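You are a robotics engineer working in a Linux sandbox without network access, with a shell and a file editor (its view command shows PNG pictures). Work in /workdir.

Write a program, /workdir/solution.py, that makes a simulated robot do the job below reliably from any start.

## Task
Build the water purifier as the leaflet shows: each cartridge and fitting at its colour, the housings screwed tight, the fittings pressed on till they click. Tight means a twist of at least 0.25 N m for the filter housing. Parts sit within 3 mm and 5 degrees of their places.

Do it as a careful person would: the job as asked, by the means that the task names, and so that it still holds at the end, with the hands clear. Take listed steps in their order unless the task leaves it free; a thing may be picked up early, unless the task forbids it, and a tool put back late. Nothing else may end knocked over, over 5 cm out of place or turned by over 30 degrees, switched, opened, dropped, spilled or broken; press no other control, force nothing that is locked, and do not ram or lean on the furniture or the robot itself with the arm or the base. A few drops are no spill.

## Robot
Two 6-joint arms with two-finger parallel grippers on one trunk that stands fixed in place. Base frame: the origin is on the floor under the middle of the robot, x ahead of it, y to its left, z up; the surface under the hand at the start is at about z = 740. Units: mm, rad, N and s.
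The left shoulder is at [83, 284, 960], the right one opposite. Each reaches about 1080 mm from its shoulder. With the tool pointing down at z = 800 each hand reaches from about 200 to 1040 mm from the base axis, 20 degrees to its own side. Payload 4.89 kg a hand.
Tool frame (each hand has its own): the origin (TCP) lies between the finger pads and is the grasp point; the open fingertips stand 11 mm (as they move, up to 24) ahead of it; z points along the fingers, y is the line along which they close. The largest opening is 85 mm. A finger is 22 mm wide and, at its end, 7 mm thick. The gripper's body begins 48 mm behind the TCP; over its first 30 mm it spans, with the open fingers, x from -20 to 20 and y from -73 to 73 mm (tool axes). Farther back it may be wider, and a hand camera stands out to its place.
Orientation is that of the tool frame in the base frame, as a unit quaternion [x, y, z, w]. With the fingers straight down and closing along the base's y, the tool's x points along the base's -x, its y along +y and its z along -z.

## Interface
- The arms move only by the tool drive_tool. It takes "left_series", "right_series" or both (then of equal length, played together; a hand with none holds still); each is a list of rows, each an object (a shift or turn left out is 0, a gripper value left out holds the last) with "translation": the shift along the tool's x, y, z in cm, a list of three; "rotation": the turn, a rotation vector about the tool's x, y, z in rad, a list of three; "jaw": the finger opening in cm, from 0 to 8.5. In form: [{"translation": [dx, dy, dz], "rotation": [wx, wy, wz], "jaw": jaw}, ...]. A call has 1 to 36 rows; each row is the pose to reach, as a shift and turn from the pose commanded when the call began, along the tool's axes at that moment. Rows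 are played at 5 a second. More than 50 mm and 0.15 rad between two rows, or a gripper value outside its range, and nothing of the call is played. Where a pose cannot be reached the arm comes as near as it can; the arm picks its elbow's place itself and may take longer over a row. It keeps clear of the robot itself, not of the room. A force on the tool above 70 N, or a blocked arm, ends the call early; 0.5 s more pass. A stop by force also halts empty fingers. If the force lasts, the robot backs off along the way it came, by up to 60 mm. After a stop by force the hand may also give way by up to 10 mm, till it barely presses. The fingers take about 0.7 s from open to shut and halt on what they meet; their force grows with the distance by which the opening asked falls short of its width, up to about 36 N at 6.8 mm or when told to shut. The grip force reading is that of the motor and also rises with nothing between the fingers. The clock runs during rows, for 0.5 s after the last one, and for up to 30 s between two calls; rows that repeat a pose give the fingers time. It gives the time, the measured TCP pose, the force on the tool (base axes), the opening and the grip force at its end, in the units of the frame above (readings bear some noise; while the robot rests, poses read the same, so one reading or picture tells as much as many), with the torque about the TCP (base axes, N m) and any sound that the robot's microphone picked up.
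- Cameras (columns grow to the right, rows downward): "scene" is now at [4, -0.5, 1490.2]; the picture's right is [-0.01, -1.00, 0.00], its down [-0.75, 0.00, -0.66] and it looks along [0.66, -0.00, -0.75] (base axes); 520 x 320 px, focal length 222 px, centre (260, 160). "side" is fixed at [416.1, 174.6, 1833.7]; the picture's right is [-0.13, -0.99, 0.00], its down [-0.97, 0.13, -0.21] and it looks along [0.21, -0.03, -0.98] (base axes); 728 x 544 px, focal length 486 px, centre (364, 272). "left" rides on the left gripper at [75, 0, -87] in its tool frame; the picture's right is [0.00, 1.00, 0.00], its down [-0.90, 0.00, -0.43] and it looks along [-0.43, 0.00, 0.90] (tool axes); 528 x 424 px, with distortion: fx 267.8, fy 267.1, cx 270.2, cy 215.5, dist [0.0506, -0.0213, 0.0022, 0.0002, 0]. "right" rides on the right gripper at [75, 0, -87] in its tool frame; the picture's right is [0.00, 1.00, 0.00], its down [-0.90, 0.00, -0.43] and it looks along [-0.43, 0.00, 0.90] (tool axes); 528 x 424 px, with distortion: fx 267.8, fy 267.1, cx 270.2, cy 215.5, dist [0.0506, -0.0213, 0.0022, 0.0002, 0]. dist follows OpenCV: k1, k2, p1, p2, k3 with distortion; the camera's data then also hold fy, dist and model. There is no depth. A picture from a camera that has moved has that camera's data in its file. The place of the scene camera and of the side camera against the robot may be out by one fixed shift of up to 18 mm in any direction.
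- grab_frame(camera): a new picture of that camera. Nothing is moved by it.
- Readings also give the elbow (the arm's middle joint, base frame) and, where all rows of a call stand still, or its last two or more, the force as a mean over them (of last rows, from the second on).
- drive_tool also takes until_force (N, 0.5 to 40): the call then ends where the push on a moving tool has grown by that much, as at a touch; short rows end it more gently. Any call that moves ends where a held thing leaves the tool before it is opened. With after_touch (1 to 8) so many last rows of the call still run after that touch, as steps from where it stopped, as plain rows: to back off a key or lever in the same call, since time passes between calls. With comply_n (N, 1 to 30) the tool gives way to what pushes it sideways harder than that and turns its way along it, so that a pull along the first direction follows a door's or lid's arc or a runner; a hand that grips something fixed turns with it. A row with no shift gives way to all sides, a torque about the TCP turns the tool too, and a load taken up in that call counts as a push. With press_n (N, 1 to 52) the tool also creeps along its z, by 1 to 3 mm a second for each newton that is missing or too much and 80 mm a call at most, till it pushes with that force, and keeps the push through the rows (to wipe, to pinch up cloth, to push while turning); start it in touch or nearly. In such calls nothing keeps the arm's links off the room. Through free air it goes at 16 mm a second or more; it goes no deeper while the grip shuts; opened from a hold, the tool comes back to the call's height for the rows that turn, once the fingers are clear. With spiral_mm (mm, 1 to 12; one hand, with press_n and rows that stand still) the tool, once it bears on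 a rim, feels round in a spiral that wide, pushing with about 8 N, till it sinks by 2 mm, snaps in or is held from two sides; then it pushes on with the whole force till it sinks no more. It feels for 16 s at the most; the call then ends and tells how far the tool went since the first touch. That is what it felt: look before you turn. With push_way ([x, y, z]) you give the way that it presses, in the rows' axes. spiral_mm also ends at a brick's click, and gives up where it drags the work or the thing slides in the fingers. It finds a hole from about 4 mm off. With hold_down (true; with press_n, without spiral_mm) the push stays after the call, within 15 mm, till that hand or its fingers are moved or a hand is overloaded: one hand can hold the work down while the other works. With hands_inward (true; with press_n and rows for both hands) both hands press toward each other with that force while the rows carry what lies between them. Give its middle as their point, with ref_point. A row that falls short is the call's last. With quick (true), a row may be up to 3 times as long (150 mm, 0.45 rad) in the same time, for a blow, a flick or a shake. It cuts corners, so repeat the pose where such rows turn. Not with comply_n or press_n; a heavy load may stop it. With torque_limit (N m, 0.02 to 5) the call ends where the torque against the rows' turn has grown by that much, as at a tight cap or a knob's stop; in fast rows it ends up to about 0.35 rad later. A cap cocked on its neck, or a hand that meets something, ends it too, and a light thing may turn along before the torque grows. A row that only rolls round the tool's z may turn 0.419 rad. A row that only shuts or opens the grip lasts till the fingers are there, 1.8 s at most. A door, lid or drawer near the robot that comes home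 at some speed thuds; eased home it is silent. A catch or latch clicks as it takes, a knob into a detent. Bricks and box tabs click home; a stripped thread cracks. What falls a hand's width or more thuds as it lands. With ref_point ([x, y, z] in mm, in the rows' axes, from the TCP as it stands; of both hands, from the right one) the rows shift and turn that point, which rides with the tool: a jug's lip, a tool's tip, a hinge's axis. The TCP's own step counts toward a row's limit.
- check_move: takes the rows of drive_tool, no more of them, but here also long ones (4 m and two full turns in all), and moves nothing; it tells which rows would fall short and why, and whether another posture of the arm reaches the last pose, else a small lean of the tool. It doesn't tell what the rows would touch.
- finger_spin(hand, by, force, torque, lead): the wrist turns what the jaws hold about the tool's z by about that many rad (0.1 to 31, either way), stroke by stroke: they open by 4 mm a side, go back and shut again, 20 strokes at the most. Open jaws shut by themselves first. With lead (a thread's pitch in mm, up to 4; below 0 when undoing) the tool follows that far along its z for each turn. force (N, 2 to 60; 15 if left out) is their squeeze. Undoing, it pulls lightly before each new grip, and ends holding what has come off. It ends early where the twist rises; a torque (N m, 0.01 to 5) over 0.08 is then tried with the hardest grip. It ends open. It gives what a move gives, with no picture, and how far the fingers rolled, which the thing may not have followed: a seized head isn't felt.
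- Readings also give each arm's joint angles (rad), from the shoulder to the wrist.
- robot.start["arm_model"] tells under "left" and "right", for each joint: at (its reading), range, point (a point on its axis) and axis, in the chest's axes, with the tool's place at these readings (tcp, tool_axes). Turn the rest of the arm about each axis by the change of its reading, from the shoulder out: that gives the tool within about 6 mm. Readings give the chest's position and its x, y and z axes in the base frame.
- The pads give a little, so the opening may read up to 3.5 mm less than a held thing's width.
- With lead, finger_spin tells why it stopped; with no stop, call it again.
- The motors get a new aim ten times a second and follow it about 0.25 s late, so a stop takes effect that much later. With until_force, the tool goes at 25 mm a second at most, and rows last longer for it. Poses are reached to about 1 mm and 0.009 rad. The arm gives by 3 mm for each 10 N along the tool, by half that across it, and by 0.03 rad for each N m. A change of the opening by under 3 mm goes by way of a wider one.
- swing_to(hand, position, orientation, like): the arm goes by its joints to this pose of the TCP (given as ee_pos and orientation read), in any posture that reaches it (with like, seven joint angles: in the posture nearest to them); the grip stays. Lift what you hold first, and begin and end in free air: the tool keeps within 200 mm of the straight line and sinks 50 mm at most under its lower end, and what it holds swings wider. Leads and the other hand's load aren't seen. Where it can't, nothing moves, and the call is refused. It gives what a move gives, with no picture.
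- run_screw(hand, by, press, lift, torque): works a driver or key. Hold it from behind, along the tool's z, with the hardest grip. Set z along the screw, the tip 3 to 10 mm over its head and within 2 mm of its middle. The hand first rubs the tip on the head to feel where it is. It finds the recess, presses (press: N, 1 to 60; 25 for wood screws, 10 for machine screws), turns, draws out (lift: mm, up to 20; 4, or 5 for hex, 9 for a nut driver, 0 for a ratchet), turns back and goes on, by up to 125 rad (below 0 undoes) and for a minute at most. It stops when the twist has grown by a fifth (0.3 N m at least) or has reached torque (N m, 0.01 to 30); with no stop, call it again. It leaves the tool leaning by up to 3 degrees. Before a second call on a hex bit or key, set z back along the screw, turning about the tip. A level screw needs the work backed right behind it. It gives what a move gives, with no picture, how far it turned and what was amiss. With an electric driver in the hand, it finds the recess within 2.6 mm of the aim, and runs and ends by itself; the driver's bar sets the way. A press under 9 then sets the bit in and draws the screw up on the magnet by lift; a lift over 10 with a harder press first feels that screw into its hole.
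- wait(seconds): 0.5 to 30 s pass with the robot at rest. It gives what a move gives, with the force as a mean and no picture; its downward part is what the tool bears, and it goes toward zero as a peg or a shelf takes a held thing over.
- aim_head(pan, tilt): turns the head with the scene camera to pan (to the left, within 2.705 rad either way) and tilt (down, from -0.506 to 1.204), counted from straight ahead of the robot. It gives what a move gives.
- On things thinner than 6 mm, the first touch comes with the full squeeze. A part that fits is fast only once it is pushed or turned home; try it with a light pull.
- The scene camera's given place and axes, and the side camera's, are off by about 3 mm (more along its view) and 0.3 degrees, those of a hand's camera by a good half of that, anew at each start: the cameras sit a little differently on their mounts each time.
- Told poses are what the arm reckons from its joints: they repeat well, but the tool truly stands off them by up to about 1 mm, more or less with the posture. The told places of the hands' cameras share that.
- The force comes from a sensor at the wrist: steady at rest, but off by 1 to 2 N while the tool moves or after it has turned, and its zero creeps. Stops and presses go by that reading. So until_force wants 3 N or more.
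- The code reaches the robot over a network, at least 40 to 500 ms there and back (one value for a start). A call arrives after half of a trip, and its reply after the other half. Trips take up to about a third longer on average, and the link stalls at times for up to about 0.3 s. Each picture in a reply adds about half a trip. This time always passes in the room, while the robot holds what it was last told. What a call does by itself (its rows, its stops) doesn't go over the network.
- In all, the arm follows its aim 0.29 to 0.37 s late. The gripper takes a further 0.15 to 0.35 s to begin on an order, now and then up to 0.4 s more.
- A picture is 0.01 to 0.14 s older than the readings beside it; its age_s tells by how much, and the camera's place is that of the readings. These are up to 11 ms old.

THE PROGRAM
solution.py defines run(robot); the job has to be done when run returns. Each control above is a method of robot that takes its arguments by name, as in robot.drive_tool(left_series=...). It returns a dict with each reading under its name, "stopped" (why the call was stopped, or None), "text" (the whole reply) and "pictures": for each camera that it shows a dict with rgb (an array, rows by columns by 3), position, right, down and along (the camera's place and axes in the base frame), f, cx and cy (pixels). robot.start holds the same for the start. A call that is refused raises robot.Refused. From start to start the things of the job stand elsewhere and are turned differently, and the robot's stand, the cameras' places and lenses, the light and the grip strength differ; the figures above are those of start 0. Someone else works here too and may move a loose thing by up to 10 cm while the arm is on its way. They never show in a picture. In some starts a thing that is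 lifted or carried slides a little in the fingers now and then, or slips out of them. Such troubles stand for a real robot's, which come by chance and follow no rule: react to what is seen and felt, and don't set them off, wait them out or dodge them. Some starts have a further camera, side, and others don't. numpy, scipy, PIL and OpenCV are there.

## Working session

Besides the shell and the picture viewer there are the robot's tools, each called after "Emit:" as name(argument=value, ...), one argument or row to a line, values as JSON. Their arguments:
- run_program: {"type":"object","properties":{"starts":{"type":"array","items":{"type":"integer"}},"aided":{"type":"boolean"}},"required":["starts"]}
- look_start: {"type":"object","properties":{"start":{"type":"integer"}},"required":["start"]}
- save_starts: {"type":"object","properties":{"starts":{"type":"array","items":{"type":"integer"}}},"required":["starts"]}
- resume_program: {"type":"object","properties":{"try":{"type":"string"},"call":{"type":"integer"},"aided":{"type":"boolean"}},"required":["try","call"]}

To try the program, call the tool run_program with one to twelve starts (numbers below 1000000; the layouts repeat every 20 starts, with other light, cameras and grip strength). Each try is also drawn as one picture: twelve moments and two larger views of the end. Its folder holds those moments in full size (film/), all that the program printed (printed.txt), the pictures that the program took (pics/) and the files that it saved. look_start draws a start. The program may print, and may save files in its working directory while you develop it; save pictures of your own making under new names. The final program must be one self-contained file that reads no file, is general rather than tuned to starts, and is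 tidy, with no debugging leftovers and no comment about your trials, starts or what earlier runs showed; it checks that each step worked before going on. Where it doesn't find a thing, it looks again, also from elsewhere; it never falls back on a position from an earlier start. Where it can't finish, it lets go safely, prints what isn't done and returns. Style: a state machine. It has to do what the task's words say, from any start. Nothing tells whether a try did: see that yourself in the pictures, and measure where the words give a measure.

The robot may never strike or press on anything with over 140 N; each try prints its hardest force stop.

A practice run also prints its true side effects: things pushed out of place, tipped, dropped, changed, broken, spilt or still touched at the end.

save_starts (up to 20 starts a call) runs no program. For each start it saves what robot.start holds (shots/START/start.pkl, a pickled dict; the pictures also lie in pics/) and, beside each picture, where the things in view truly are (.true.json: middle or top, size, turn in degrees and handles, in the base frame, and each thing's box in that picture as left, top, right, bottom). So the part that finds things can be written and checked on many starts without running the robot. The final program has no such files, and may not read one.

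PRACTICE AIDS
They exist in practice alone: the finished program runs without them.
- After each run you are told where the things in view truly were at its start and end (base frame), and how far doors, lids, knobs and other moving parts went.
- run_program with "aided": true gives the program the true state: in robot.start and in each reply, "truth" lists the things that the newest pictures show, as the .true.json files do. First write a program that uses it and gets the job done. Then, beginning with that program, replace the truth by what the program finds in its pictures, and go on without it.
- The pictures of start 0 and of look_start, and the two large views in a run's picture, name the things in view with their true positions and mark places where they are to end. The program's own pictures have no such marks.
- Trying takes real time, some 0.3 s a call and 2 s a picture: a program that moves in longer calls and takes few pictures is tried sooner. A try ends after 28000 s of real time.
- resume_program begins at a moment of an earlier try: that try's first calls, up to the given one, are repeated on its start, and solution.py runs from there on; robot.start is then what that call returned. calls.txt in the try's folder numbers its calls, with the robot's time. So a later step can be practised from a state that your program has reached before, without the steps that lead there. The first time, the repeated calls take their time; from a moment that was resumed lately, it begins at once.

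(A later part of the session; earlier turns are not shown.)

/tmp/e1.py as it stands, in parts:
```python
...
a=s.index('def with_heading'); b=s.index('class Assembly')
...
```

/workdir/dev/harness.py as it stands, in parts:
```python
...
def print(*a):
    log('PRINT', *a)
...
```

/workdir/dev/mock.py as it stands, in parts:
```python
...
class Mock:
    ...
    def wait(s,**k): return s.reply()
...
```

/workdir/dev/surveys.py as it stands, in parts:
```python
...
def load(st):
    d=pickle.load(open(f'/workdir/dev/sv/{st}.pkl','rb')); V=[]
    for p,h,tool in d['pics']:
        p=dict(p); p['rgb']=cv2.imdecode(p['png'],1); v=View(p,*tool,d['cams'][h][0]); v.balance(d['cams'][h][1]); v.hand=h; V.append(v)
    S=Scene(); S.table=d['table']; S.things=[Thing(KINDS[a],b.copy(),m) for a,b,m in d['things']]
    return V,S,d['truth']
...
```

Emit:
run_program(
  starts=[200,201,202,203,204,205,206,207,208,209,210,211],
)

```text
start 200: the program ran to its end; ended at 722 s after 353 calls; force stops 0; side effects: none; picture: runs/028_start200/film.png
truly, at the start (base frame, mm): purifier base middle [670.0, 44.0, 768.0], turned -96.0 degrees; sealing ring middle [583.0, 430.0, 754.0], turned -90.0 degrees; sediment cartridge middle [678.0, -341.0, 789.0], turned -142.0 degrees; top bung middle [492.0, 265.0, 750.0], turned -3.0 degrees; sealing ring middle [583.0, 340.0, 754.0], turned -90.0 degrees; carbon cartridge middle [702.0, -194.0, 789.0], turned -66.0 degrees; top bung middle [528.0, 37.0, 750.0], turned -106.0 degrees; sealing ring middle [583.0, 250.0, 754.0], turned -90.0 degrees; membrane cartridge middle [810.0, -284.0, 789.0], turned 77.0 degrees; top bung middle [821.0, 55.0, 750.0], turned 159.0 degrees; filter housing middle [746.0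, 429.0, 801.0], turned 162.0 degrees; filter housing middle [894.0, 392.0, 797.0], turned -177.0 degrees; filter housing middle [763.0, 315.0, 801.0], turned 135.0 degrees; inlet elbow middle [568.0, -206.0, 760.0], turned -131.0 degrees; pressure gauge middle [940.0, -232.0, 754.0], turned 48.0 degrees; tap knob middle [552.0, -56.0, 753.0], turned 41.0 degrees
truly, at the end (base frame, mm): purifier base middle [670.0, 44.0, 768.0], turned -96.0 degrees; sealing ring middle [700.0, 40.0, 773.0], turned -126.0 degrees; sediment cartridge middle [708.0, 124.0, 829.0], turned -103.0 degrees; top bung middle [700.0, 42.0, 874.0], turned -25.0 degrees; sealing ring middle [708.0, 124.0, 773.0], turned -111.0 degrees; carbon cartridge middle [700.0, 41.0, 829.0], turned -43.0 degrees; top bung middle [708.0, 124.0, 874.0], turned -113.0 degrees; sealing ring middle [691.0, -43.0, 773.0], turned -111.0 degrees; membrane cartridge middle [690.0, -43.0, 829.0], turned 100.0 degrees; top bung middle [690.0, -43.0, 874.0], turned 153.0 degrees; filter housing middle [699.0, 40.0, 832.0], turned 118.0 degrees; filter housing middle [708.0, 124.0, 832.0], turned 155.0 degrees; filter housing middle [690.0, -43.0, 832.0], turned 106.0 degrees; inlet elbow middle [641.0, 152.0, 789.0], turned -97.0 degrees; pressure gauge middle [634.0, 82.0, 787.0], turned -96.0 degrees; tap knob middle [626.0, 14.0, 786.0], turned 35.0 degrees
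done: sealing ring
done: sealing ring
done: sealing ring
done: sediment cartridge
done: carbon cartridge
done: membrane cartridge
done: top bung
done: top bung
done: top bung
done: filter housing
done: filter housing
done: filter housing
done: tap knob
done: pressure gauge
done: spout
done: inlet elbow

start 201: the program ran to its end; ended at 919 s after 375 calls; force stops 0; side effects: none; picture: runs/028_start201/film.png
truly, at the start (base frame, mm): purifier base middle [633.0, 41.0, 768.0], turned -100.0 degrees; sealing ring middle [533.0, 430.0, 754.0], turned -90.0 degrees; sediment cartridge middle [708.0, -460.0, 785.0], turned 165.0 degrees; top bung middle [737.0, 211.0, 754.0], turned 31.0 degrees; sealing ring middle [533.0, 340.0, 754.0], turned -90.0 degrees; carbon cartridge middle [692.0, -182.0, 789.0], turned 29.0 degrees; top bung middle [483.0, 154.0, 750.0], turned -90.0 degrees; sealing ring middle [533.0, 250.0, 754.0], turned -90.0 degrees; membrane cartridge middle [766.0, -262.0, 789.0], turned -56.0 degrees; top bung middle [632.0, 569.0, 750.0], turned 48.0 degrees; filter housing middle [867.0, 474.0, 797.0], turned -161.0 degrees; filter housing middle [696.0, 393.0, 801.0], turned 38.0 degrees; filter housing middle [752.0, 287.0, 801.0], turned 33.0 degrees; inlet elbow middle [470.0, -258.0, 756.0], turned 154.0 degrees; pressure gauge middle [590.0, -227.0, 758.0], turned -118.0 degrees; tap knob middle [487.0, -53.0, 753.0], turned -145.0 degrees
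truly, at the end (base frame, mm): purifier base middle [632.0, 42.0, 768.0], turned -100.0 degrees; sealing ring middle [662.0, 36.0, 773.0], turned -130.0 degrees; sediment cartridge middle [676.0, 120.0, 829.0], turned -145.0 degrees; top bung middle [645.0, -46.0, 874.0], turned 83.0 degrees; sealing ring middle [677.0, 119.0, 773.0], turned -116.0 degrees; carbon cartridge middle [661.0, 37.0, 829.0], turned 47.0 degrees; top bung middle [676.0, 120.0, 874.0], turned -100.0 degrees; sealing ring middle [647.0, -46.0, 773.0], turned -115.0 degrees; membrane cartridge middle [646.0, -46.0, 829.0], turned -43.0 degrees; top bung middle [661.0, 37.0, 874.0], turned -7.0 degrees; filter housing middle [646.0, -46.0, 832.0], turned 149.0 degrees; filter housing middle [677.0, 119.0, 832.0], turned 4.0 degrees; filter housing middle [661.0, 37.0, 832.0], turned -4.0 degrees; inlet elbow middle [612.0, 152.0, 789.0], turned -103.0 degrees; pressure gauge middle [599.0, 83.0, 787.0], turned -100.0 degrees; tap knob middle [586.0, 16.0, 786.0], turned 130.0 degrees
done: sealing ring
done: sealing ring
done: sealing ring
done: sediment cartridge
done: carbon cartridge
done: membrane cartridge
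done: top bung
done: top bung
done: top bung
done: filter housing
done: filter housing
done: filter housing
done: tap knob
done: pressure gauge
done: spout
done: inlet elbow

start 202: the program ran to its end; ended at 842 s after 345 calls; force stops 0; side effects: none; picture: runs/028_start202/film.png
truly, at the start (base frame, mm): purifier base middle [763.0, -160.0, 768.0], turned -90.0 degrees; sealing ring middle [633.0, 230.0, 754.0], turned -90.0 degrees; sediment cartridge middle [818.0, -533.0, 789.0], turned 89.0 degrees; top bung middle [587.0, 316.0, 750.0], turned 65.0 degrees; sealing ring middle [633.0, 140.0, 754.0], turned -90.0 degrees; carbon cartridge middle [766.0, -372.0, 789.0], turned -164.0 degrees; top bung middle [899.0, -22.0, 750.0], turned 171.0 degrees; sealing ring middle [633.0, 50.0, 754.0], turned -90.0 degrees; membrane cartridge middle [1008.0, -433.0, 785.0], turned 122.0 degrees; top bung middle [666.0, -217.0, 750.0], turned 124.0 degrees; filter housing middle [775.0, 312.0, 797.0], turned 27.0 degrees; filter housing middle [809.0, 151.0, 801.0], turned 15.0 degrees; filter housing middle [795.0, 41.0, 801.0], turned -53.0 degrees; inlet elbow middle [645.0, -421.0, 760.0], turned 149.0 degrees; pressure gauge middle [582.0, -136.0, 754.0], turned -59.0 degrees; tap knob middle [562.0, -360.0, 753.0], turned 51.0 degrees
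truly, at the end (base frame, mm): purifier base middle [759.0, -161.0, 768.0], turned -91.0 degrees; sealing ring middle [789.0, -245.0, 773.0], turned -121.0 degrees; sediment cartridge middle [790.0, -77.0, 829.0], turned 110.0 degrees; top bung middle [789.0, -161.0, 874.0], turned 16.0 degrees; sealing ring middle [791.0, -77.0, 773.0], turned -106.0 degrees; carbon cartridge middle [790.0, -161.0, 829.0], turned -150.0 degrees; top bung middle [788.0, -244.0, 874.0], turned 152.0 degrees; sealing ring middle [790.0, -161.0, 773.0], turned -107.0 degrees; membrane cartridge middle [788.0, -244.0, 829.0], turned 144.0 degrees; top bung middle [790.0, -77.0, 874.0], turned 144.0 degrees; filter housing middle [788.0, -245.0, 832.0], turned -24.0 degrees; filter housing middle [789.0, -161.0, 832.0], turned -9.0 degrees; filter housing middle [791.0, -77.0, 832.0], turned -60.0 degrees; inlet elbow middle [721.0, -55.0, 789.0], turned -91.0 degrees; pressure gauge middle [720.0, -126.0, 787.0], turned -91.0 degrees; tap knob middle [719.0, -194.0, 786.0], turned 36.0 degrees
done: sealing ring
done: sealing ring
done: sealing ring
done: sediment cartridge
done: carbon cartridge
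done: membrane cartridge
done: top bung
done: top bung
done: top bung
done: filter housing
done: filter housing
done: filter housing
done: tap knob
done: pressure gauge
done: spout
done: inlet elbow

start 203: the program ran to its end; ended at 843 s after 369 calls; force stops 0; side effects: none; picture: runs/028_start203/film.png
truly, at the start (base frame, mm): purifier base middle [738.0, -106.0, 768.0], turned -87.0 degrees; sealing ring middle [586.0, 277.0, 754.0], turned -89.0 degrees; sediment cartridge middle [909.0, -483.0, 785.0], turned 38.0 degrees; top bung middle [486.0, 57.0, 750.0], turned -30.0 degrees; sealing ring middle [588.0, 187.0, 754.0], turned -89.0 degrees; carbon cartridge middle [786.0, -349.0, 789.0], turned -127.0 degrees; top bung middle [676.0, 303.0, 754.0], turned -167.0 degrees; sealing ring middle [589.0, 97.0, 754.0], turned -89.0 degrees; membrane cartridge middle [755.0, -487.0, 789.0], turned 32.0 degrees; top bung middle [511.0, 229.0, 750.0], turned 27.0 degrees; filter housing middle [794.0, 300.0, 801.0], turned 40.0 degrees; filter housing middle [670.0, 147.0, 801.0], turned 115.0 degrees; filter housing middle [785.0, 84.0, 801.0], turned -22.0 degrees; inlet elbow middle [531.0, -453.0, 760.0], turned 48.0 degrees; pressure gauge middle [606.0, -21.0, 754.0], turned -179.0 degrees; tap knob middle [594.0, -209.0, 753.0], turned 86.0 degrees
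truly, at the end (base frame, mm): purifier base middle [737.0, -106.0, 768.0], turned -88.0 degrees; sealing ring middle [770.0, -189.0, 773.0], turned -132.0 degrees; sediment cartridge middle [764.0, -21.0, 829.0], turned 61.0 degrees; top bung middle [764.0, -20.0, 874.0], turned -43.0 degrees; sealing ring middle [763.0, -21.0, 773.0], turned -102.0 degrees; carbon cartridge middle [768.0, -105.0, 829.0], turned -110.0 degrees; top bung middle [768.0, -105.0, 874.0], turned 165.0 degrees; sealing ring middle [766.0, -105.0, 773.0], turned -117.0 degrees; membrane cartridge middle [770.0, -190.0, 829.0], turned 48.0 degrees; top bung middle [771.0, -190.0, 874.0], turned -8.0 degrees; filter housing middle [770.0, -189.0, 832.0], turned 5.0 degrees; filter housing middle [763.0, -21.0, 832.0], turned 94.0 degrees; filter housing middle [767.0, -105.0, 832.0], turned -42.0 degrees; inlet elbow middle [692.0, -3.0, 789.0], turned -88.0 degrees; pressure gauge middle [695.0, -74.0, 787.0], turned -86.0 degrees; tap knob middle [698.0, -142.0, 786.0], turned 89.0 degrees
done: sealing ring
done: sealing ring
done: sealing ring
done: sediment cartridge
done: carbon cartridge
done: membrane cartridge
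done: top bung
done: top bung
done: top bung
done: filter housing
lift: stopped in row 4 (right hand): the held thing left the tool; the commanded pose is now the measured one
done: filter housing
done: filter housing
done: tap knob
done: pressure gauge
done: spout
done: inlet elbow

start 204: the program ran to its end; ended at 724 s after 351 calls; force stops 0; side effects: none; picture: runs/028_start204/film.png
truly, at the start (base frame, mm): purifier base middle [540.0, 65.0, 768.0], turned -20.0 degrees; sealing ring middle [433.0, 430.0, 754.0], turned -90.0 degrees; sediment cartridge middle [535.0, -327.0, 789.0], turned -115.0 degrees; top bung middle [347.0, 178.0, 750.0], turned -44.0 degrees; sealing ring middle [433.0, 340.0, 754.0], turned -90.0 degrees; carbon cartridge middle [561.0, -139.0, 789.0], turned -56.0 degrees; top bung middle [524.0, 522.0, 750.0], turned 155.0 degrees; sealing ring middle [433.0, 250.0, 754.0], turned -90.0 degrees; membrane cartridge middle [795.0, -264.0, 785.0], turned -42.0 degrees; top bung middle [560.0, 462.0, 754.0], turned 141.0 degrees; filter housing middle [754.0, 405.0, 797.0], turned -177.0 degrees; filter housing middle [530.0, 387.0, 801.0], turned -10.0 degrees; filter housing middle [524.0, 297.0, 801.0], turned -163.0 degrees; inlet elbow middle [401.0, -267.0, 760.0], turned 108.0 degrees; pressure gauge middle [396.0, -453.0, 754.0], turned -55.0 degrees; tap knob middle [363.0, 126.0, 753.0], turned 8.0 degrees
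truly, at the end (base frame, mm): purifier base middle [539.0, 64.0, 768.0], turned -20.0 degrees; sealing ring middle [629.0, 63.0, 773.0], turned -137.0 degrees; sediment cartridge middle [471.0, 122.0, 829.0], turned -75.0 degrees; top bung middle [472.0, 122.0, 874.0], turned -50.0 degrees; sealing ring middle [471.0, 122.0, 773.0], turned -126.0 degrees; carbon cartridge middle [550.0, 92.0, 829.0], turned -31.0 degrees; top bung middle [550.0, 92.0, 874.0], turned 109.0 degrees; sealing ring middle [550.0, 92.0, 773.0], turned -110.0 degrees; membrane cartridge middle [629.0, 62.0, 829.0], turned -11.0 degrees; top bung middle [629.0, 62.0, 874.0], turned 107.0 degrees; filter housing middle [550.0, 92.0, 832.0], turned 139.0 degrees; filter housing middle [629.0, 63.0, 832.0], turned -54.0 degrees; filter housing middle [471.0, 122.0, 832.0], turned 169.0 degrees; inlet elbow middle [427.0, 63.0, 789.0], turned -21.0 degrees; pressure gauge middle [494.0, 38.0, 787.0], turned -20.0 degrees; tap knob middle [557.0, 15.0, 786.0], turned 18.0 degrees
done: sealing ring
done: sealing ring
done: sealing ring
done: sediment cartridge
done: carbon cartridge
done: membrane cartridge
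done: top bung
done: top bung
done: top bung
done: filter housing
done: filter housing
done: filter housing
done: tap knob
done: pressure gauge
done: spout
done: inlet elbow

start 205: the program ran to its end; ended at 725 s after 360 calls; force stops 0; side effects: none; picture: runs/028_start205/film.png
truly, at the start (base frame, mm): purifier base middle [566.0, -45.0, 768.0], turned 0.0 degrees; sealing ring middle [483.0, 380.0, 754.0], turned -90.0 degrees; sediment cartridge middle [536.0, -408.0, 789.0], turned -101.0 degrees; top bung middle [401.0, 239.0, 750.0], turned -29.0 degrees; sealing ring middle [483.0, 290.0, 754.0], turned -90.0 degrees; carbon cartridge middle [568.0, -231.0, 789.0], turned -108.0 degrees; top bung middle [398.0, 313.0, 750.0], turned -145.0 degrees; sealing ring middle [483.0, 200.0, 754.0], turned -90.0 degrees; membrane cartridge middle [644.0, -277.0, 789.0], turned 51.0 degrees; top bung middle [569.0, 88.0, 750.0], turned 107.0 degrees; filter housing middle [791.0, 371.0, 797.0], turned -148.0 degrees; filter housing middle [662.0, 318.0, 801.0], turned 144.0 degrees; filter housing middle [659.0, 193.0, 801.0], turned -34.0 degrees; inlet elbow middle [677.0, -211.0, 760.0], turned 47.0 degrees; pressure gauge middle [759.0, -413.0, 755.0], turned -85.0 degrees; tap knob middle [421.0, -328.0, 757.0], turned -57.0 degrees
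truly, at the end (base frame, mm): purifier base middle [566.0, -44.0, 768.0], turned 0.0 degrees; sealing ring middle [565.0, -15.0, 773.0], turned -141.0 degrees; sediment cartridge middle [482.0, -15.0, 829.0], turned -56.0 degrees; top bung middle [650.0, -14.0, 874.0], turned -60.0 degrees; sealing ring middle [482.0, -15.0, 773.0], turned -120.0 degrees; carbon cartridge middle [566.0, -14.0, 829.0], turned -93.0 degrees; top bung middle [566.0, -14.0, 874.0], turned -175.0 degrees; sealing ring middle [650.0, -14.0, 773.0], turned -105.0 degrees; membrane cartridge middle [650.0, -14.0, 829.0], turned 86.0 degrees; top bung middle [482.0, -15.0, 874.0], turned 108.0 degrees; filter housing middle [650.0, -14.0, 832.0], turned 174.0 degrees; filter housing middle [566.0, -14.0, 832.0], turned 107.0 degrees; filter housing middle [482.0, -15.0, 832.0], turned -35.0 degrees; inlet elbow middle [461.0, -85.0, 789.0], turned 0.0 degrees; pressure gauge middle [532.0, -85.0, 787.0], turned 1.0 degrees; tap knob middle [600.0, -84.0, 786.0], turned -72.0 degrees
done: sealing ring
done: sealing ring
done: sealing ring
done: sediment cartridge
done: carbon cartridge
done: membrane cartridge
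done: top bung
done: top bung
done: top bung
done: filter housing
done: filter housing
done: filter housing
done: tap knob
done: pressure gauge
done: spout
done: inlet elbow

start 206: the program ran to its end; ended at 744 s after 354 calls; force stops 0; side effects: none; picture: runs/028_start206/film.png
truly, at the start (base frame, mm): purifier base middle [716.0, -128.0, 768.0], turned -2.0 degrees; sealing ring middle [618.0, 253.0, 754.0], turned -92.0 degrees; sediment cartridge middle [772.0, -643.0, 785.0], turned -120.0 degrees; top bung middle [670.0, 186.0, 754.0], turned 174.0 degrees; sealing ring middle [614.0, 164.0, 754.0], turned -92.0 degrees; carbon cartridge middle [807.0, -328.0, 789.0], turned -170.0 degrees; top bung middle [822.0, 97.0, 754.0], turned 105.0 degrees; sealing ring middle [610.0, 74.0, 754.0], turned -92.0 degrees; membrane cartridge middle [926.0, -399.0, 785.0], turned 31.0 degrees; top bung middle [736.0, 289.0, 754.0], turned 174.0 degrees; filter housing middle [745.0, 378.0, 797.0], turned -148.0 degrees; filter housing middle [749.0, 166.0, 801.0], turned 128.0 degrees; filter housing middle [1019.0, 173.0, 797.0], turned -95.0 degrees; inlet elbow middle [683.0, -611.0, 756.0], turned 155.0 degrees; pressure gauge middle [562.0, -493.0, 754.0], turned 41.0 degrees; tap knob middle [548.0, -437.0, 753.0], turned 30.0 degrees
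truly, at the end (base frame, mm): purifier base middle [715.0, -128.0, 768.0], turned -2.0 degrees; sealing ring middle [716.0, -97.0, 773.0], turned -124.0 degrees; sediment cartridge middle [632.0, -95.0, 829.0], turned -77.0 degrees; top bung middle [632.0, -95.0, 874.0], turned 157.0 degrees; sealing ring middle [632.0, -95.0, 773.0], turned -109.0 degrees; carbon cartridge middle [716.0, -98.0, 829.0], turned -157.0 degrees; top bung middle [741.0, 74.0, 754.0], turned 174.0 degrees; sealing ring middle [800.0, -100.0, 773.0], turned -110.0 degrees; membrane cartridge middle [799.0, -101.0, 829.0], turned 62.0 degrees; top bung middle [716.0, -97.0, 874.0], turned 143.0 degrees; filter housing middle [632.0, -95.0, 832.0], turned 158.0 degrees; filter housing middle [716.0, -98.0, 832.0], turned 102.0 degrees; filter housing middle [800.0, -100.0, 832.0], turned -118.0 degrees; inlet elbow middle [609.0, -164.0, 789.0], turned -3.0 degrees; pressure gauge middle [680.0, -167.0, 787.0], turned -1.0 degrees; tap knob middle [748.0, -169.0, 786.0], turned 119.0 degrees
done: sealing ring
done: sealing ring
done: sealing ring
done: sediment cartridge
done: carbon cartridge
done: membrane cartridge
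done: top bung
done: top bung
done: top bung
done: filter housing
done: filter housing
done: filter housing
done: tap knob
done: pressure gauge
done: spout
done: inlet elbow

start 207: the program ran to its end; ended at 859 s after 363 calls; force stops 0; side effects: none; picture: runs/028_start207/film.png
truly, at the start (base frame, mm): purifier base middle [588.0, -110.0, 768.0], turned 116.0 degrees; sealing ring middle [483.0, 280.0, 754.0], turned -90.0 degrees; sediment cartridge middle [650.0, -465.0, 789.0], turned -178.0 degrees; top bung middle [506.0, 375.0, 750.0], turned 60.0 degrees; sealing ring middle [483.0, 190.0, 754.0], turned -90.0 degrees; carbon cartridge middle [677.0, -368.0, 789.0], turned 92.0 degrees; top bung middle [398.0, 188.0, 752.0], turned -86.0 degrees; sealing ring middle [483.0, 100.0, 754.0], turned -90.0 degrees; membrane cartridge middle [709.0, -439.0, 789.0], turned -65.0 degrees; top bung middle [548.0, 65.0, 754.0], turned 38.0 degrees; filter housing middle [664.0, 230.0, 801.0], turned 88.0 degrees; filter housing middle [855.0, 138.0, 797.0], turned -33.0 degrees; filter housing middle [675.0, 86.0, 801.0], turned -176.0 degrees; inlet elbow middle [529.0, -583.0, 756.0], turned -137.0 degrees; pressure gauge middle [435.0, -433.0, 758.0], turned -114.0 degrees; tap knob middle [672.0, -606.0, 753.0], turned -101.0 degrees
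truly, at the end (base frame, mm): purifier base middle [587.0, -109.0, 768.0], turned 114.0 degrees; sealing ring middle [560.0, -122.0, 773.0], turned -127.0 degrees; sediment cartridge middle [594.0, -198.0, 829.0], turned -154.0 degrees; top bung middle [594.0, -199.0, 874.0], turned 8.0 degrees; sealing ring middle [594.0, -197.0, 773.0], turned -125.0 degrees; carbon cartridge middle [560.0, -121.0, 829.0], turned 116.0 degrees; top bung middle [525.0, -44.0, 874.0], turned -62.0 degrees; sealing ring middle [525.0, -44.0, 773.0], turned -96.0 degrees; membrane cartridge middle [525.0, -44.0, 829.0], turned -26.0 degrees; top bung middle [560.0, -121.0, 874.0], turned 16.0 degrees; filter housing middle [559.0, -121.0, 832.0], turned 56.0 degrees; filter housing middle [525.0, -45.0, 832.0], turned -56.0 degrees; filter housing middle [594.0, -198.0, 832.0], turned 150.0 degrees; inlet elbow middle [666.0, -188.0, 789.0], turned 115.0 degrees; pressure gauge middle [637.0, -123.0, 787.0], turned 116.0 degrees; tap knob middle [609.0, -61.0, 786.0], turned 59.0 degrees
done: sealing ring
done: sealing ring
done: sealing ring
done: sediment cartridge
done: carbon cartridge
done: membrane cartridge
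done: top bung
done: top bung
done: top bung
done: filter housing
done: filter housing
done: filter housing
done: tap knob
done: pressure gauge
done: spout
done: inlet elbow

start 208: the program ran to its end; ended at 854 s after 383 calls; force stops 0; side effects: none; picture: runs/028_start208/film.png
truly, at the start (base frame, mm): purifier base middle [736.0, -176.0, 768.0], turned -17.0 degrees; sealing ring middle [633.0, 230.0, 754.0], turned -90.0 degrees; sediment cartridge middle [902.0, -664.0, 785.0], turned 88.0 degrees; top bung middle [550.0, 73.0, 750.0], turned 130.0 degrees; sealing ring middle [633.0, 140.0, 754.0], turned -90.0 degrees; carbon cartridge middle [755.0, -438.0, 789.0], turned 27.0 degrees; top bung middle [641.0, 337.0, 750.0], turned -121.0 degrees; sealing ring middle [633.0, 50.0, 754.0], turned -90.0 degrees; membrane cartridge middle [984.0, -476.0, 785.0], turned 153.0 degrees; top bung middle [740.0, 326.0, 750.0], turned -133.0 degrees; filter housing middle [1005.0, 211.0, 797.0], turned 148.0 degrees; filter housing middle [806.0, 183.0, 801.0], turned 85.0 degrees; filter housing middle [774.0, 41.0, 801.0], turned -76.0 degrees; inlet elbow middle [552.0, -246.0, 756.0], turned -55.0 degrees; pressure gauge middle [776.0, -339.0, 758.0], turned -132.0 degrees; tap knob middle [696.0, -580.0, 757.0], turned -120.0 degrees
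truly, at the end (base frame, mm): purifier base middle [735.0, -176.0, 768.0], turned -17.0 degrees; sealing ring middle [824.0, -172.0, 773.0], turned -122.0 degrees; sediment cartridge middle [664.0, -122.0, 829.0], turned 131.0 degrees; top bung middle [664.0, -122.0, 874.0], turned 112.0 degrees; sealing ring middle [664.0, -123.0, 773.0], turned -108.0 degrees; carbon cartridge middle [745.0, -148.0, 829.0], turned 55.0 degrees; top bung middle [745.0, -148.0, 874.0], turned -155.0 degrees; sealing ring middle [744.0, -148.0, 773.0], turned -108.0 degrees; membrane cartridge middle [825.0, -172.0, 829.0], turned 174.0 degrees; top bung middle [825.0, -172.0, 874.0], turned 149.0 degrees; filter housing middle [824.0, -172.0, 832.0], turned 124.0 degrees; filter housing middle [744.0, -147.0, 832.0], turned 60.0 degrees; filter housing middle [664.0, -122.0, 832.0], turned -88.0 degrees; inlet elbow middle [623.0, -183.0, 789.0], turned -17.0 degrees; pressure gauge middle [691.0, -204.0, 787.0], turned -15.0 degrees; tap knob middle [756.0, -224.0, 786.0], turned -153.0 degrees
done: sealing ring
done: sealing ring
done: sealing ring
done: sediment cartridge
done: carbon cartridge
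lift: stopped in row 4 (right hand): the held thing left the tool; the commanded pose is now the measured one
done: membrane cartridge
done: top bung
done: top bung
done: top bung
done: filter housing
done: filter housing
done: filter housing
done: tap knob
done: pressure gauge
done: spout
done: inlet elbow

start 209: the program ran to its end; ended at 740 s after 353 calls; force stops 0; side effects: none; picture: runs/028_start209/film.png
truly, at the start (base frame, mm): purifier base middle [629.0, -3.0, 768.0], turned 175.0 degrees; sealing ring middle [563.0, 357.0, 754.0], turned -87.0 degrees; sediment cartridge middle [934.0, -499.0, 785.0], turned -89.0 degrees; top bung middle [866.0, 354.0, 750.0], turned -111.0 degrees; sealing ring middle [568.0, 267.0, 754.0], turned -87.0 degrees; carbon cartridge middle [760.0, -223.0, 789.0], turned 172.0 degrees; top bung middle [671.0, 519.0, 750.0], turned -107.0 degrees; sealing ring middle [572.0, 177.0, 754.0], turned -87.0 degrees; membrane cartridge middle [737.0, -383.0, 789.0], turned -4.0 degrees; top bung middle [674.0, 145.0, 754.0], turned 139.0 degrees; filter housing middle [713.0, 378.0, 801.0], turned 144.0 degrees; filter housing middle [720.0, 276.0, 801.0], turned 145.0 degrees; filter housing middle [791.0, 178.0, 801.0], turned 28.0 degrees; inlet elbow middle [587.0, -211.0, 760.0], turned -63.0 degrees; pressure gauge middle [508.0, -395.0, 754.0], turned 104.0 degrees; tap knob middle [607.0, -110.0, 753.0], turned 91.0 degrees
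truly, at the end (base frame, mm): purifier base middle [629.0, -3.0, 768.0], turned 175.0 degrees; sealing ring middle [627.0, -33.0, 773.0], turned -121.0 degrees; sediment cartridge middle [711.0, -40.0, 829.0], turned -48.0 degrees; top bung middle [627.0, -33.0, 874.0], turned -146.0 degrees; sealing ring middle [710.0, -40.0, 773.0], turned -107.0 degrees; carbon cartridge middle [627.0, -33.0, 829.0], turned -162.0 degrees; top bung middle [711.0, -41.0, 874.0], turned -157.0 degrees; sealing ring middle [543.0, -26.0, 773.0], turned -106.0 degrees; membrane cartridge middle [543.0, -26.0, 829.0], turned 36.0 degrees; top bung middle [543.0, -26.0, 874.0], turned 119.0 degrees; filter housing middle [626.0, -33.0, 832.0], turned 102.0 degrees; filter housing middle [543.0, -26.0, 832.0], turned 103.0 degrees; filter housing middle [710.0, -40.0, 832.0], turned 2.0 degrees; inlet elbow middle [737.0, 28.0, 789.0], turned 174.0 degrees; pressure gauge middle [666.0, 34.0, 787.0], turned 177.0 degrees; tap knob middle [598.0, 40.0, 786.0], turned -5.0 degrees
done: sealing ring
done: sealing ring
done: sealing ring
done: sediment cartridge
done: carbon cartridge
done: membrane cartridge
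done: top bung
done: top bung
done: top bung
done: filter housing
done: filter housing
done: filter housing
done: tap knob
done: pressure gauge
done: spout
done: inlet elbow

start 210: the program ran to its end; ended at 801 s after 345 calls; force stops 0; side effects: none; picture: runs/028_start210/film.png
truly, at the start (base frame, mm): purifier base middle [632.0, -141.0, 768.0], turned -164.0 degrees; sealing ring middle [536.0, 222.0, 754.0], turned -89.0 degrees; sediment cartridge middle [879.0, -577.0, 785.0], turned -34.0 degrees; top bung middle [691.0, 347.0, 750.0], turned -20.0 degrees; sealing ring middle [537.0, 132.0, 754.0], turned -89.0 degrees; carbon cartridge middle [818.0, -384.0, 785.0], turned -98.0 degrees; top bung middle [545.0, 335.0, 750.0], turned -131.0 degrees; sealing ring middle [537.0, 42.0, 754.0], turned -89.0 degrees; membrane cartridge middle [713.0, -532.0, 789.0], turned -62.0 degrees; top bung middle [459.0, 157.0, 750.0], turned -102.0 degrees; filter housing middle [875.0, 250.0, 797.0], turned -113.0 degrees; filter housing middle [746.0, 213.0, 801.0], turned -59.0 degrees; filter housing middle [757.0, 93.0, 801.0], turned -74.0 degrees; inlet elbow middle [450.0, -178.0, 756.0], turned -87.0 degrees; pressure gauge middle [551.0, -603.0, 758.0], turned -137.0 degrees; tap knob middle [562.0, -293.0, 753.0], turned -145.0 degrees
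truly, at the end (base frame, mm): purifier base middle [632.0, -141.0, 768.0], turned -164.0 degrees; sealing ring middle [721.0, -147.0, 773.0], turned -118.0 degrees; sediment cartridge middle [721.0, -147.0, 829.0], turned -4.0 degrees; top bung middle [641.0, -170.0, 874.0], turned -65.0 degrees; sealing ring middle [640.0, -171.0, 773.0], turned -119.0 degrees; carbon cartridge middle [641.0, -170.0, 829.0], turned -82.0 degrees; top bung middle [722.0, -146.0, 874.0], turned -175.0 degrees; sealing ring middle [559.0, -194.0, 773.0], turned -118.0 degrees; membrane cartridge middle [560.0, -193.0, 829.0], turned -32.0 degrees; top bung middle [560.0, -193.0, 874.0], turned -131.0 degrees; filter housing middle [559.0, -193.0, 832.0], turned -165.0 degrees; filter housing middle [640.0, -170.0, 832.0], turned -95.0 degrees; filter housing middle [721.0, -147.0, 832.0], turned -97.0 degrees; inlet elbow middle [721.0, -74.0, 789.0], turned -166.0 degrees; pressure gauge middle [653.0, -94.0, 787.0], turned -163.0 degrees; tap knob middle [588.0, -112.0, 786.0], turned 155.0 degrees
done: sealing ring
done: sealing ring
done: sealing ring
done: sediment cartridge
done: carbon cartridge
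done: membrane cartridge
done: top bung
done: top bung
done: top bung
done: filter housing
done: filter housing
done: filter housing
done: tap knob
done: pressure gauge
done: spout
done: inlet elbow

start 211: the program ran to its end; ended at 726 s after 355 calls; force stops 0; side effects: none; picture: runs/028_start211/film.png
truly, at the start (base frame, mm): purifier base middle [599.0, 47.0, 768.0], turned 4.0 degrees; sealing ring middle [483.0, 430.0, 754.0], turned -90.0 degrees; sediment cartridge middle [825.0, -359.0, 785.0], turned 89.0 degrees; top bung middle [767.0, 427.0, 750.0], turned 121.0 degrees; sealing ring middle [483.0, 340.0, 754.0], turned -90.0 degrees; carbon cartridge middle [665.0, -166.0, 789.0], turned 149.0 degrees; top bung middle [455.0, 514.0, 750.0], turned -6.0 degrees; sealing ring middle [483.0, 250.0, 754.0], turned -90.0 degrees; membrane cartridge middle [794.0, -220.0, 785.0], turned 69.0 degrees; top bung middle [640.0, 182.0, 750.0], turned 150.0 degrees; filter housing middle [704.0, 446.0, 801.0], turned 174.0 degrees; filter housing middle [589.0, 382.0, 801.0], turned -130.0 degrees; filter housing middle [637.0, 265.0, 801.0], turned -144.0 degrees; inlet elbow middle [548.0, -205.0, 760.0], turned 172.0 degrees; pressure gauge middle [723.0, -144.0, 758.0], turned -94.0 degrees; tap knob middle [399.0, -181.0, 753.0], turned 62.0 degrees
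truly, at the end (base frame, mm): purifier base middle [599.0, 47.0, 768.0], turned 4.0 degrees; sealing ring middle [597.0, 76.0, 773.0], turned -134.0 degrees; sediment cartridge middle [514.0, 70.0, 829.0], turned 123.0 degrees; top bung middle [598.0, 77.0, 874.0], turned 95.0 degrees; sealing ring middle [513.0, 71.0, 773.0], turned -117.0 degrees; carbon cartridge middle [598.0, 77.0, 829.0], turned 169.0 degrees; top bung middle [514.0, 70.0, 874.0], turned -63.0 degrees; sealing ring middle [681.0, 83.0, 773.0], turned -102.0 degrees; membrane cartridge middle [682.0, 82.0, 829.0], turned 87.0 degrees; top bung middle [682.0, 82.0, 874.0], turned 138.0 degrees; filter housing middle [514.0, 71.0, 832.0], turned 126.0 degrees; filter housing middle [597.0, 77.0, 832.0], turned -165.0 degrees; filter housing middle [681.0, 82.0, 832.0], turned -163.0 degrees; inlet elbow middle [498.0, 0.0, 789.0], turned 3.0 degrees; pressure gauge middle [568.0, 4.0, 787.0], turned 5.0 degrees; tap knob middle [636.0, 9.0, 786.0], turned 140.0 degrees
done: sealing ring
done: sealing ring
done: sealing ring
done: sediment cartridge
done: carbon cartridge
done: membrane cartridge
done: top bung
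done: top bung
done: top bung
done: filter housing
done: filter housing
done: filter housing
done: tap knob
done: pressure gauge
done: spout
done: inlet elbow
```

```bash
cd /workdir; grep -n grab_frame runs/028_start206/calls.txt | sed -n 1,70p | awk '{printf "%s ", $1}'; echo; for f in $(ls runs/028_start206/pics/*.json | sed -n 40,66p); do echo -n "$(basename $f) "; python -c "import json,sys; print(json.load(open('$f'))['position'])"; done
```

```text
2:2 3:3 5:5 6:6 8:8 9:9 11:11 12:12 16:16 18:18 23:23 25:25 29:29 31:31 33:33 38:38 40:40 44:44 48:48 50:50 55:55 57:57 62:62 65:65 67:67 72:72 74:74 78:78 80:80 82:82 87:87 89:89 93:93 95:95 97:97 102:102 104:104 108:108 111:111 113:113 118:118 120:120 124:124 128:128 130:130 132:132 134:134 139:139 141:141 145:145 147:147 149:149 154:154 156:156 160:160 163:163 165:165 170:170 172:172 176:176 178:178 201:201 203:203 205:205 210:210 212:212 216:216 218:218 242:242 244:244 
125_right.json [746.1, -151.8, 1064.4]
127_right.json [746.4, -152.8, 980.2]
132_right.json [747.7, -150.1, 1007.4]
135_right.json [579.9, 186.8, 1006.5]
138_right.json [605.0, 148.1, 896.8]
143_right.json [559.6, -110.2, 1029.6]
145_right.json [560.1, -111.5, 1009.2]
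150_right.json [558.9, -110.6, 1015.9]
155_left.json [743.2, 141.8, 1007.5]
157_left.json [744.7, 97.0, 898.5]
159_left.json [644.7, 291.1, 1008.0]
161_left.json [669.6, 251.3, 897.7]
167_left.json [638.6, -93.3, 1032.9]
169_left.json [640.4, -94.2, 1011.8]
174_left.json [640.8, -94.3, 1018.5]
176_left.json [759.1, 127.7, 1020.6]
178_left.json [770.9, 83.4, 910.6]
184_left.json [826.7, -148.7, 1043.2]
186_left.json [826.4, -148.8, 1023.0]
190_left.json [823.8, -143.6, 1031.2]
193_left.json [784.9, 300.7, 1024.9]
196_left.json [809.8, 339.5, 983.8]
201_left.json [647.7, -167.7, 1109.7]
203_left.json [648.4, -168.4, 1090.7]
208_left.json [647.9, -168.4, 1030.3]
210_left.json [683.2, -148.8, 1027.8]
236_left.json [575.6, -146.3, 1018.2]
```

```bash
cd /workdir; python - <<'EOF'
import cv2,numpy as np
ims=[]
for n in ('155','157','176','178','184','186','190','201','203'):
    im=cv2.imread(f'runs/028_start206/pics/{n}_left.png')[::-1,::-1].copy(); cv2.putText(im,n,(5,20),0,.7,(0,255,255),2); ims.append(im)
cv2.imwrite('pics/a.png',np.vstack([np.hstack(ims[i:i+3]) for i in (0,3,6)]))
EOF
sed -n 125,165p runs/028_start206/calls.txt | tr '\n' ';'
```

```text
125 246.4 s drive_tool;126 248.0 s drive_tool;127 251.7 s drive_tool;128 251.9 s grab_frame;129 253.7 s drive_tool;130 253.8 s grab_frame;131 257.6 s drive_tool;132 257.7 s grab_frame;133 259.9 s drive_tool;134 260.0 s grab_frame;135 263.5 s drive_tool;136 265.1 s drive_tool;137 266.6 s drive_tool;138 270.0 s drive_tool;139 270.2 s grab_frame;140 272.2 s drive_tool;141 272.4 s grab_frame;142 276.3 s drive_tool;143 277.7 s drive_tool;144 279.1 s drive_tool;145 279.2 s grab_frame;146 282.7 s drive_tool;147 282.8 s grab_frame;148 285.1 s drive_tool;149 285.3 s grab_frame;150 289.1 s drive_tool;151 290.6 s drive_tool;152 292.2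 s drive_tool;153 296.4 s drive_tool;154 296.5 s grab_frame;155 298.5 s drive_tool;156 298.7 s grab_frame;157 302.7 s drive_tool;158 304.1 s drive_tool;159 305.6 s drive_tool;160 305.8 s grab_frame;161 308.6 s drive_tool;162 311.6 s drive_tool;163 311.7 s grab_frame;164 313.3 s drive_tool;165 313.5 s grab_frame;
```

View /workdir/pics/a.png

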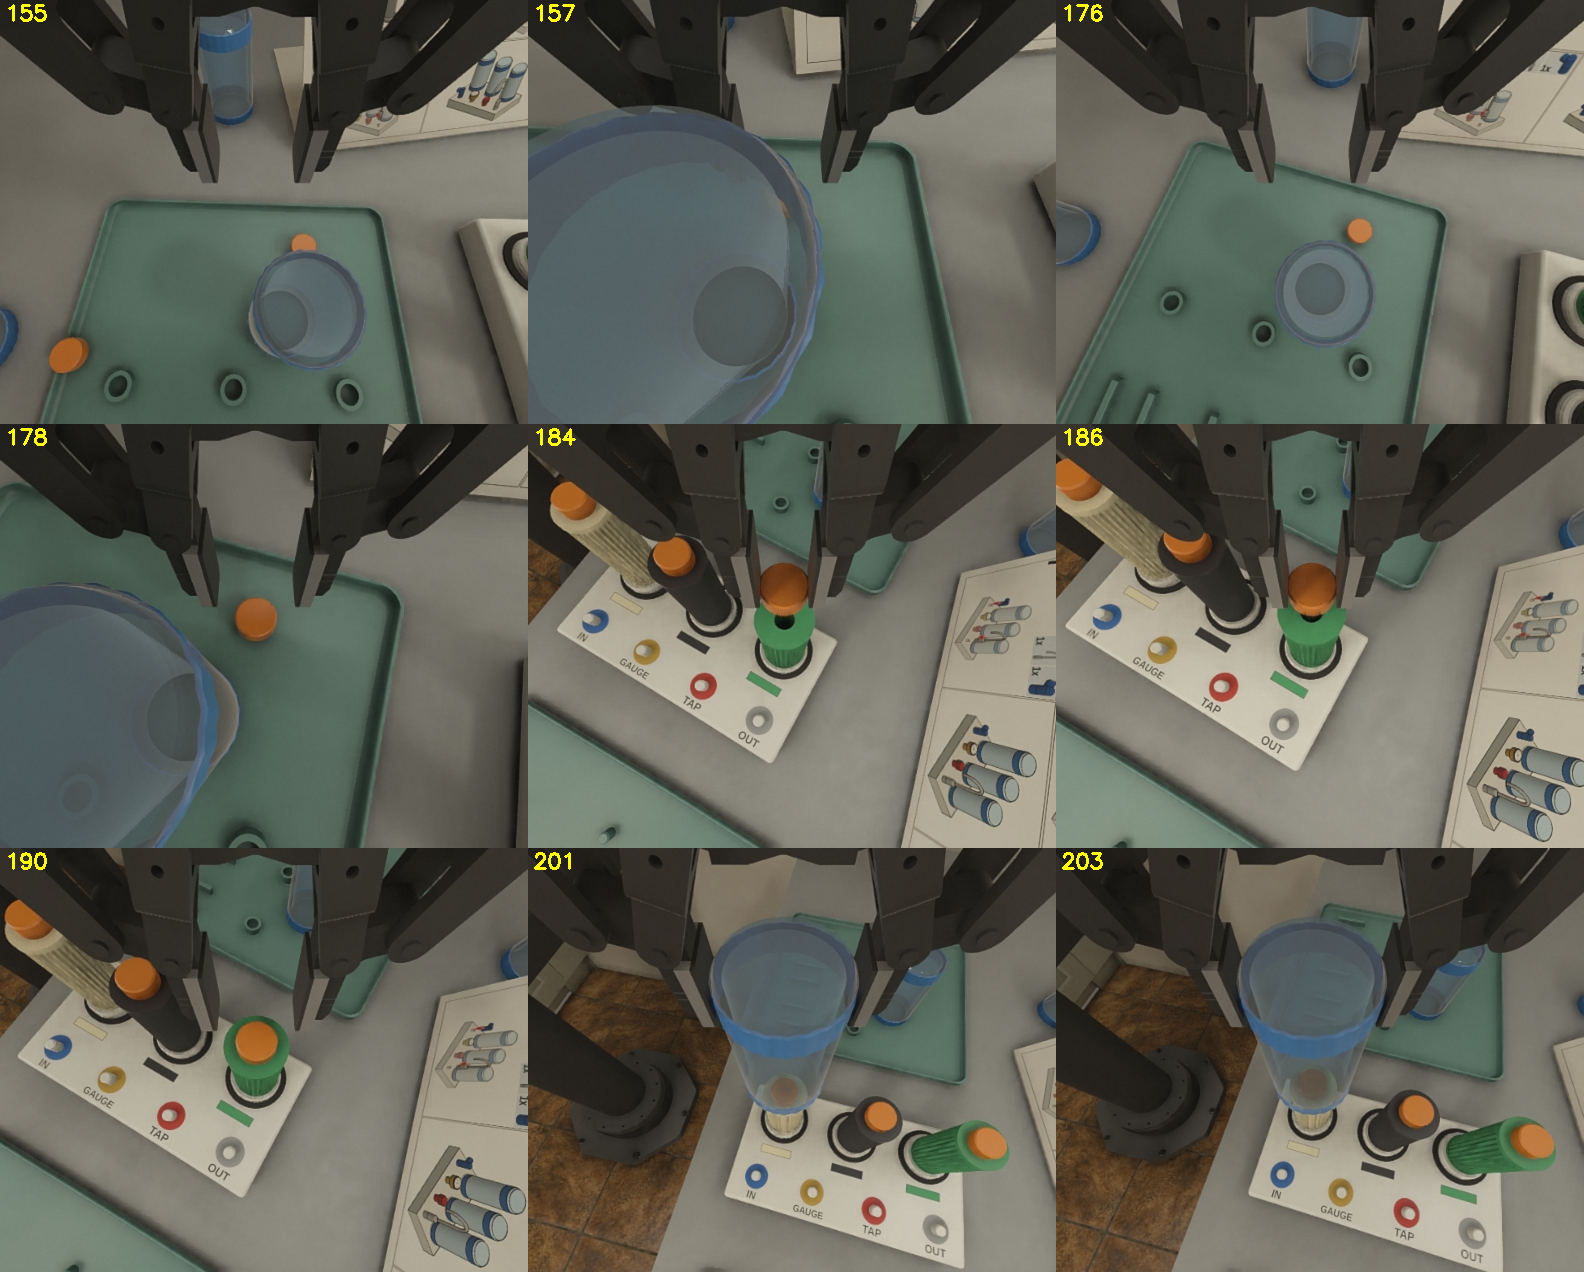

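```bash
cd /workdir; ls runs/028_start206/pics/*.png | sed -n 64,90p | xargs -n1 basename | tr '\n' ' '; python - <<'EOF'
import cv2,numpy as np,glob,os
fs=sorted(glob.glob('runs/028_start206/pics/*.png'))[63:75]
ims=[]
for f in fs:
    im=cv2.imread(f)[::-1,::-1].copy(); cv2.putText(im,os.path.basename(f),(5,20),0,.7,(0,255,255),2); ims.append(cv2.resize(im,None,fx=.85,fy=.85))
cv2.imwrite('pics/a.png',np.vstack([np.hstack(ims[i:i+4]) for i in (0,4,8)]))
EOF
```

```text
208_left.png 210_left.png 236_left.png 238_left.png 240_left.png 245_left.png 248_left.png 252_left.png 254_left.png 280_left.png 283_left.png 285_left.png 290_left.png 292_left.png 297_left.png 302_right.png 327_right.png 330_right.png 332_right.png 338_right.png 340_right.png 345_right.png 348_right.png 350_right.png 356_right.png 358_right.png 363_right.png 
```

View /workdir/pics/a.png

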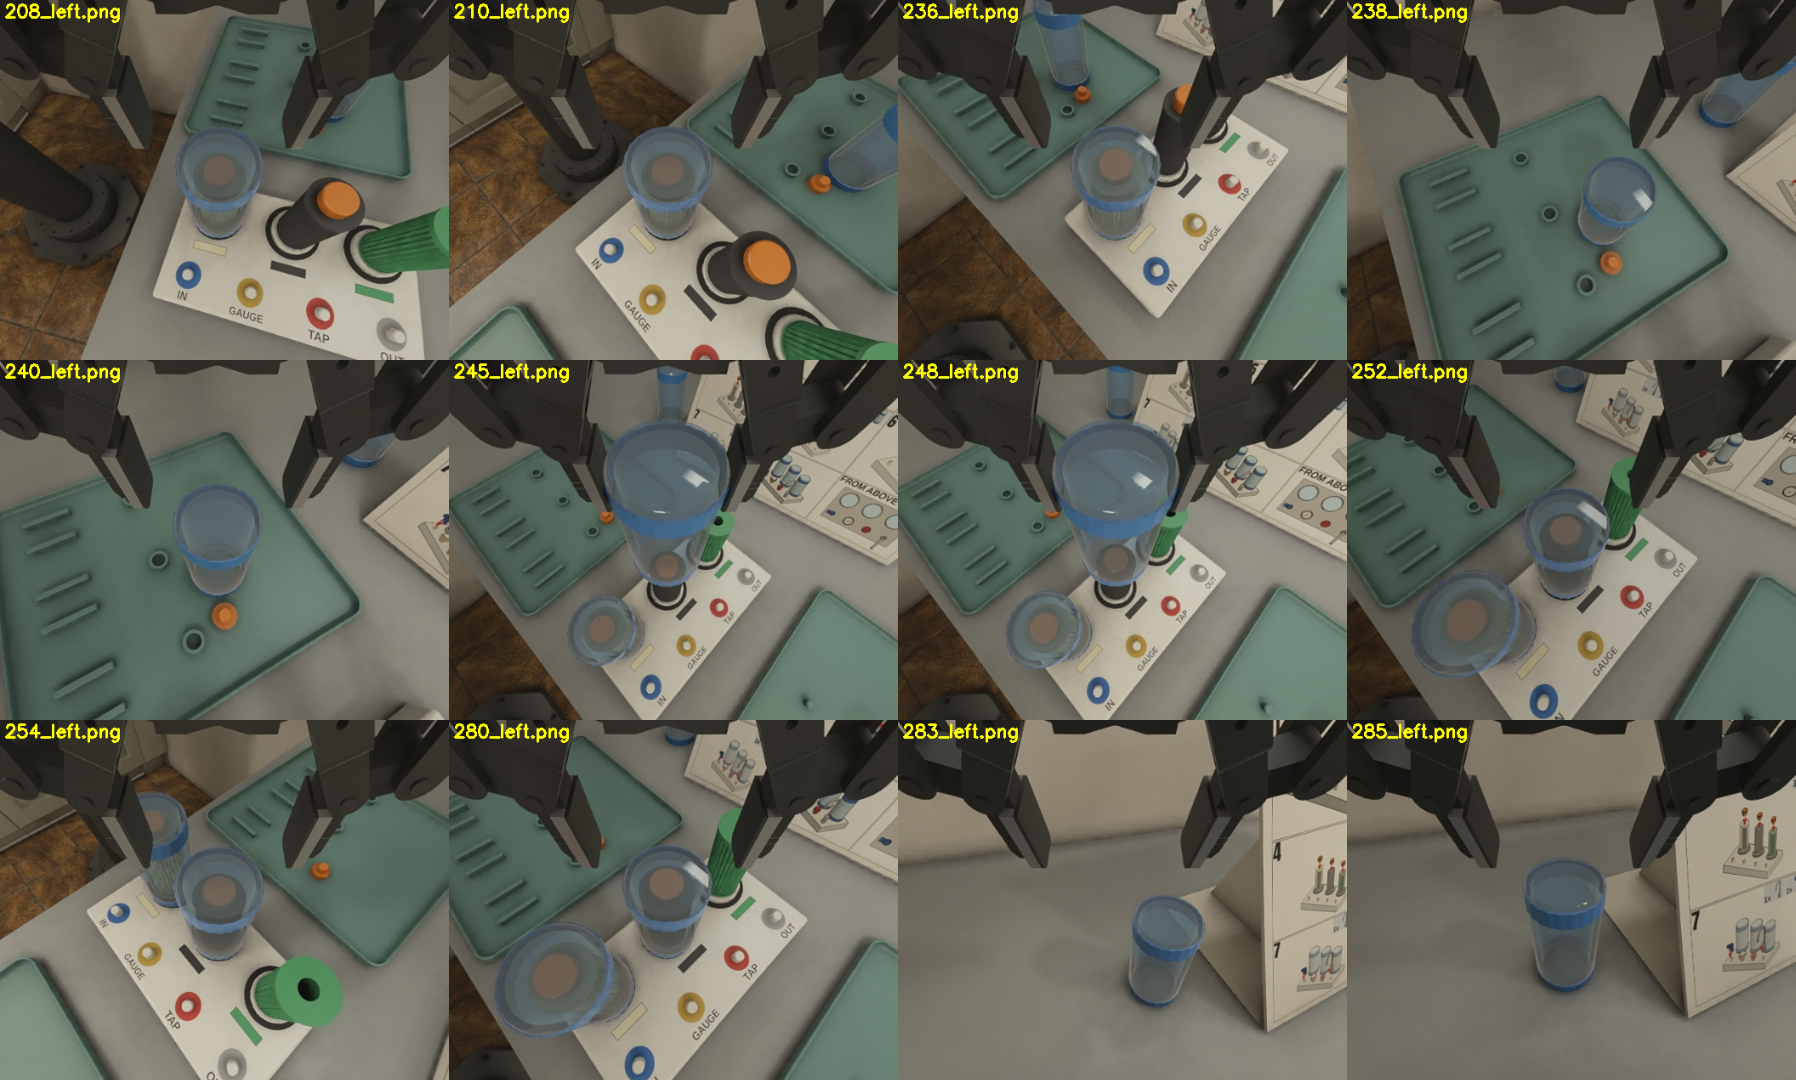

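```bash
cd /workdir; sed -n 165,182p runs/028_start206/calls.txt | tr '\n' ';'; cat > solution.py <<'EOF'
import numpy as np
def run(robot):
    def tell(o):
        print(o.get('t'), o.get('left_ee_pos'), o.get('left_width'), o.get('left_ft_force'), o.get('heard'), [(t['centre'], t['tilt']) for t in o['truth'] if t['name'] in ('top bung','membrane cartridge')])
    tell(robot.start)
    for i in range(3): tell(robot.wait(seconds=0.5))
EOF
```

```text
165 313.5 s grab_frame;166 319.0 s drive_tool;167 320.9 s drive_tool;168 322.5 s drive_tool;169 326.3 s drive_tool;170 326.4 s grab_frame;171 328.6 s drive_tool;172 328.7 s grab_frame;173 336.7 s drive_tool;174 338.1 s drive_tool;175 339.8 s drive_tool;176 340.0 s grab_frame;177 342.7 s drive_tool;178 342.8 s grab_frame;179 348.1 s drive_tool;180 350.1 s drive_tool;181 354.1 s drive_tool;182 355.4 s drive_tool;
```

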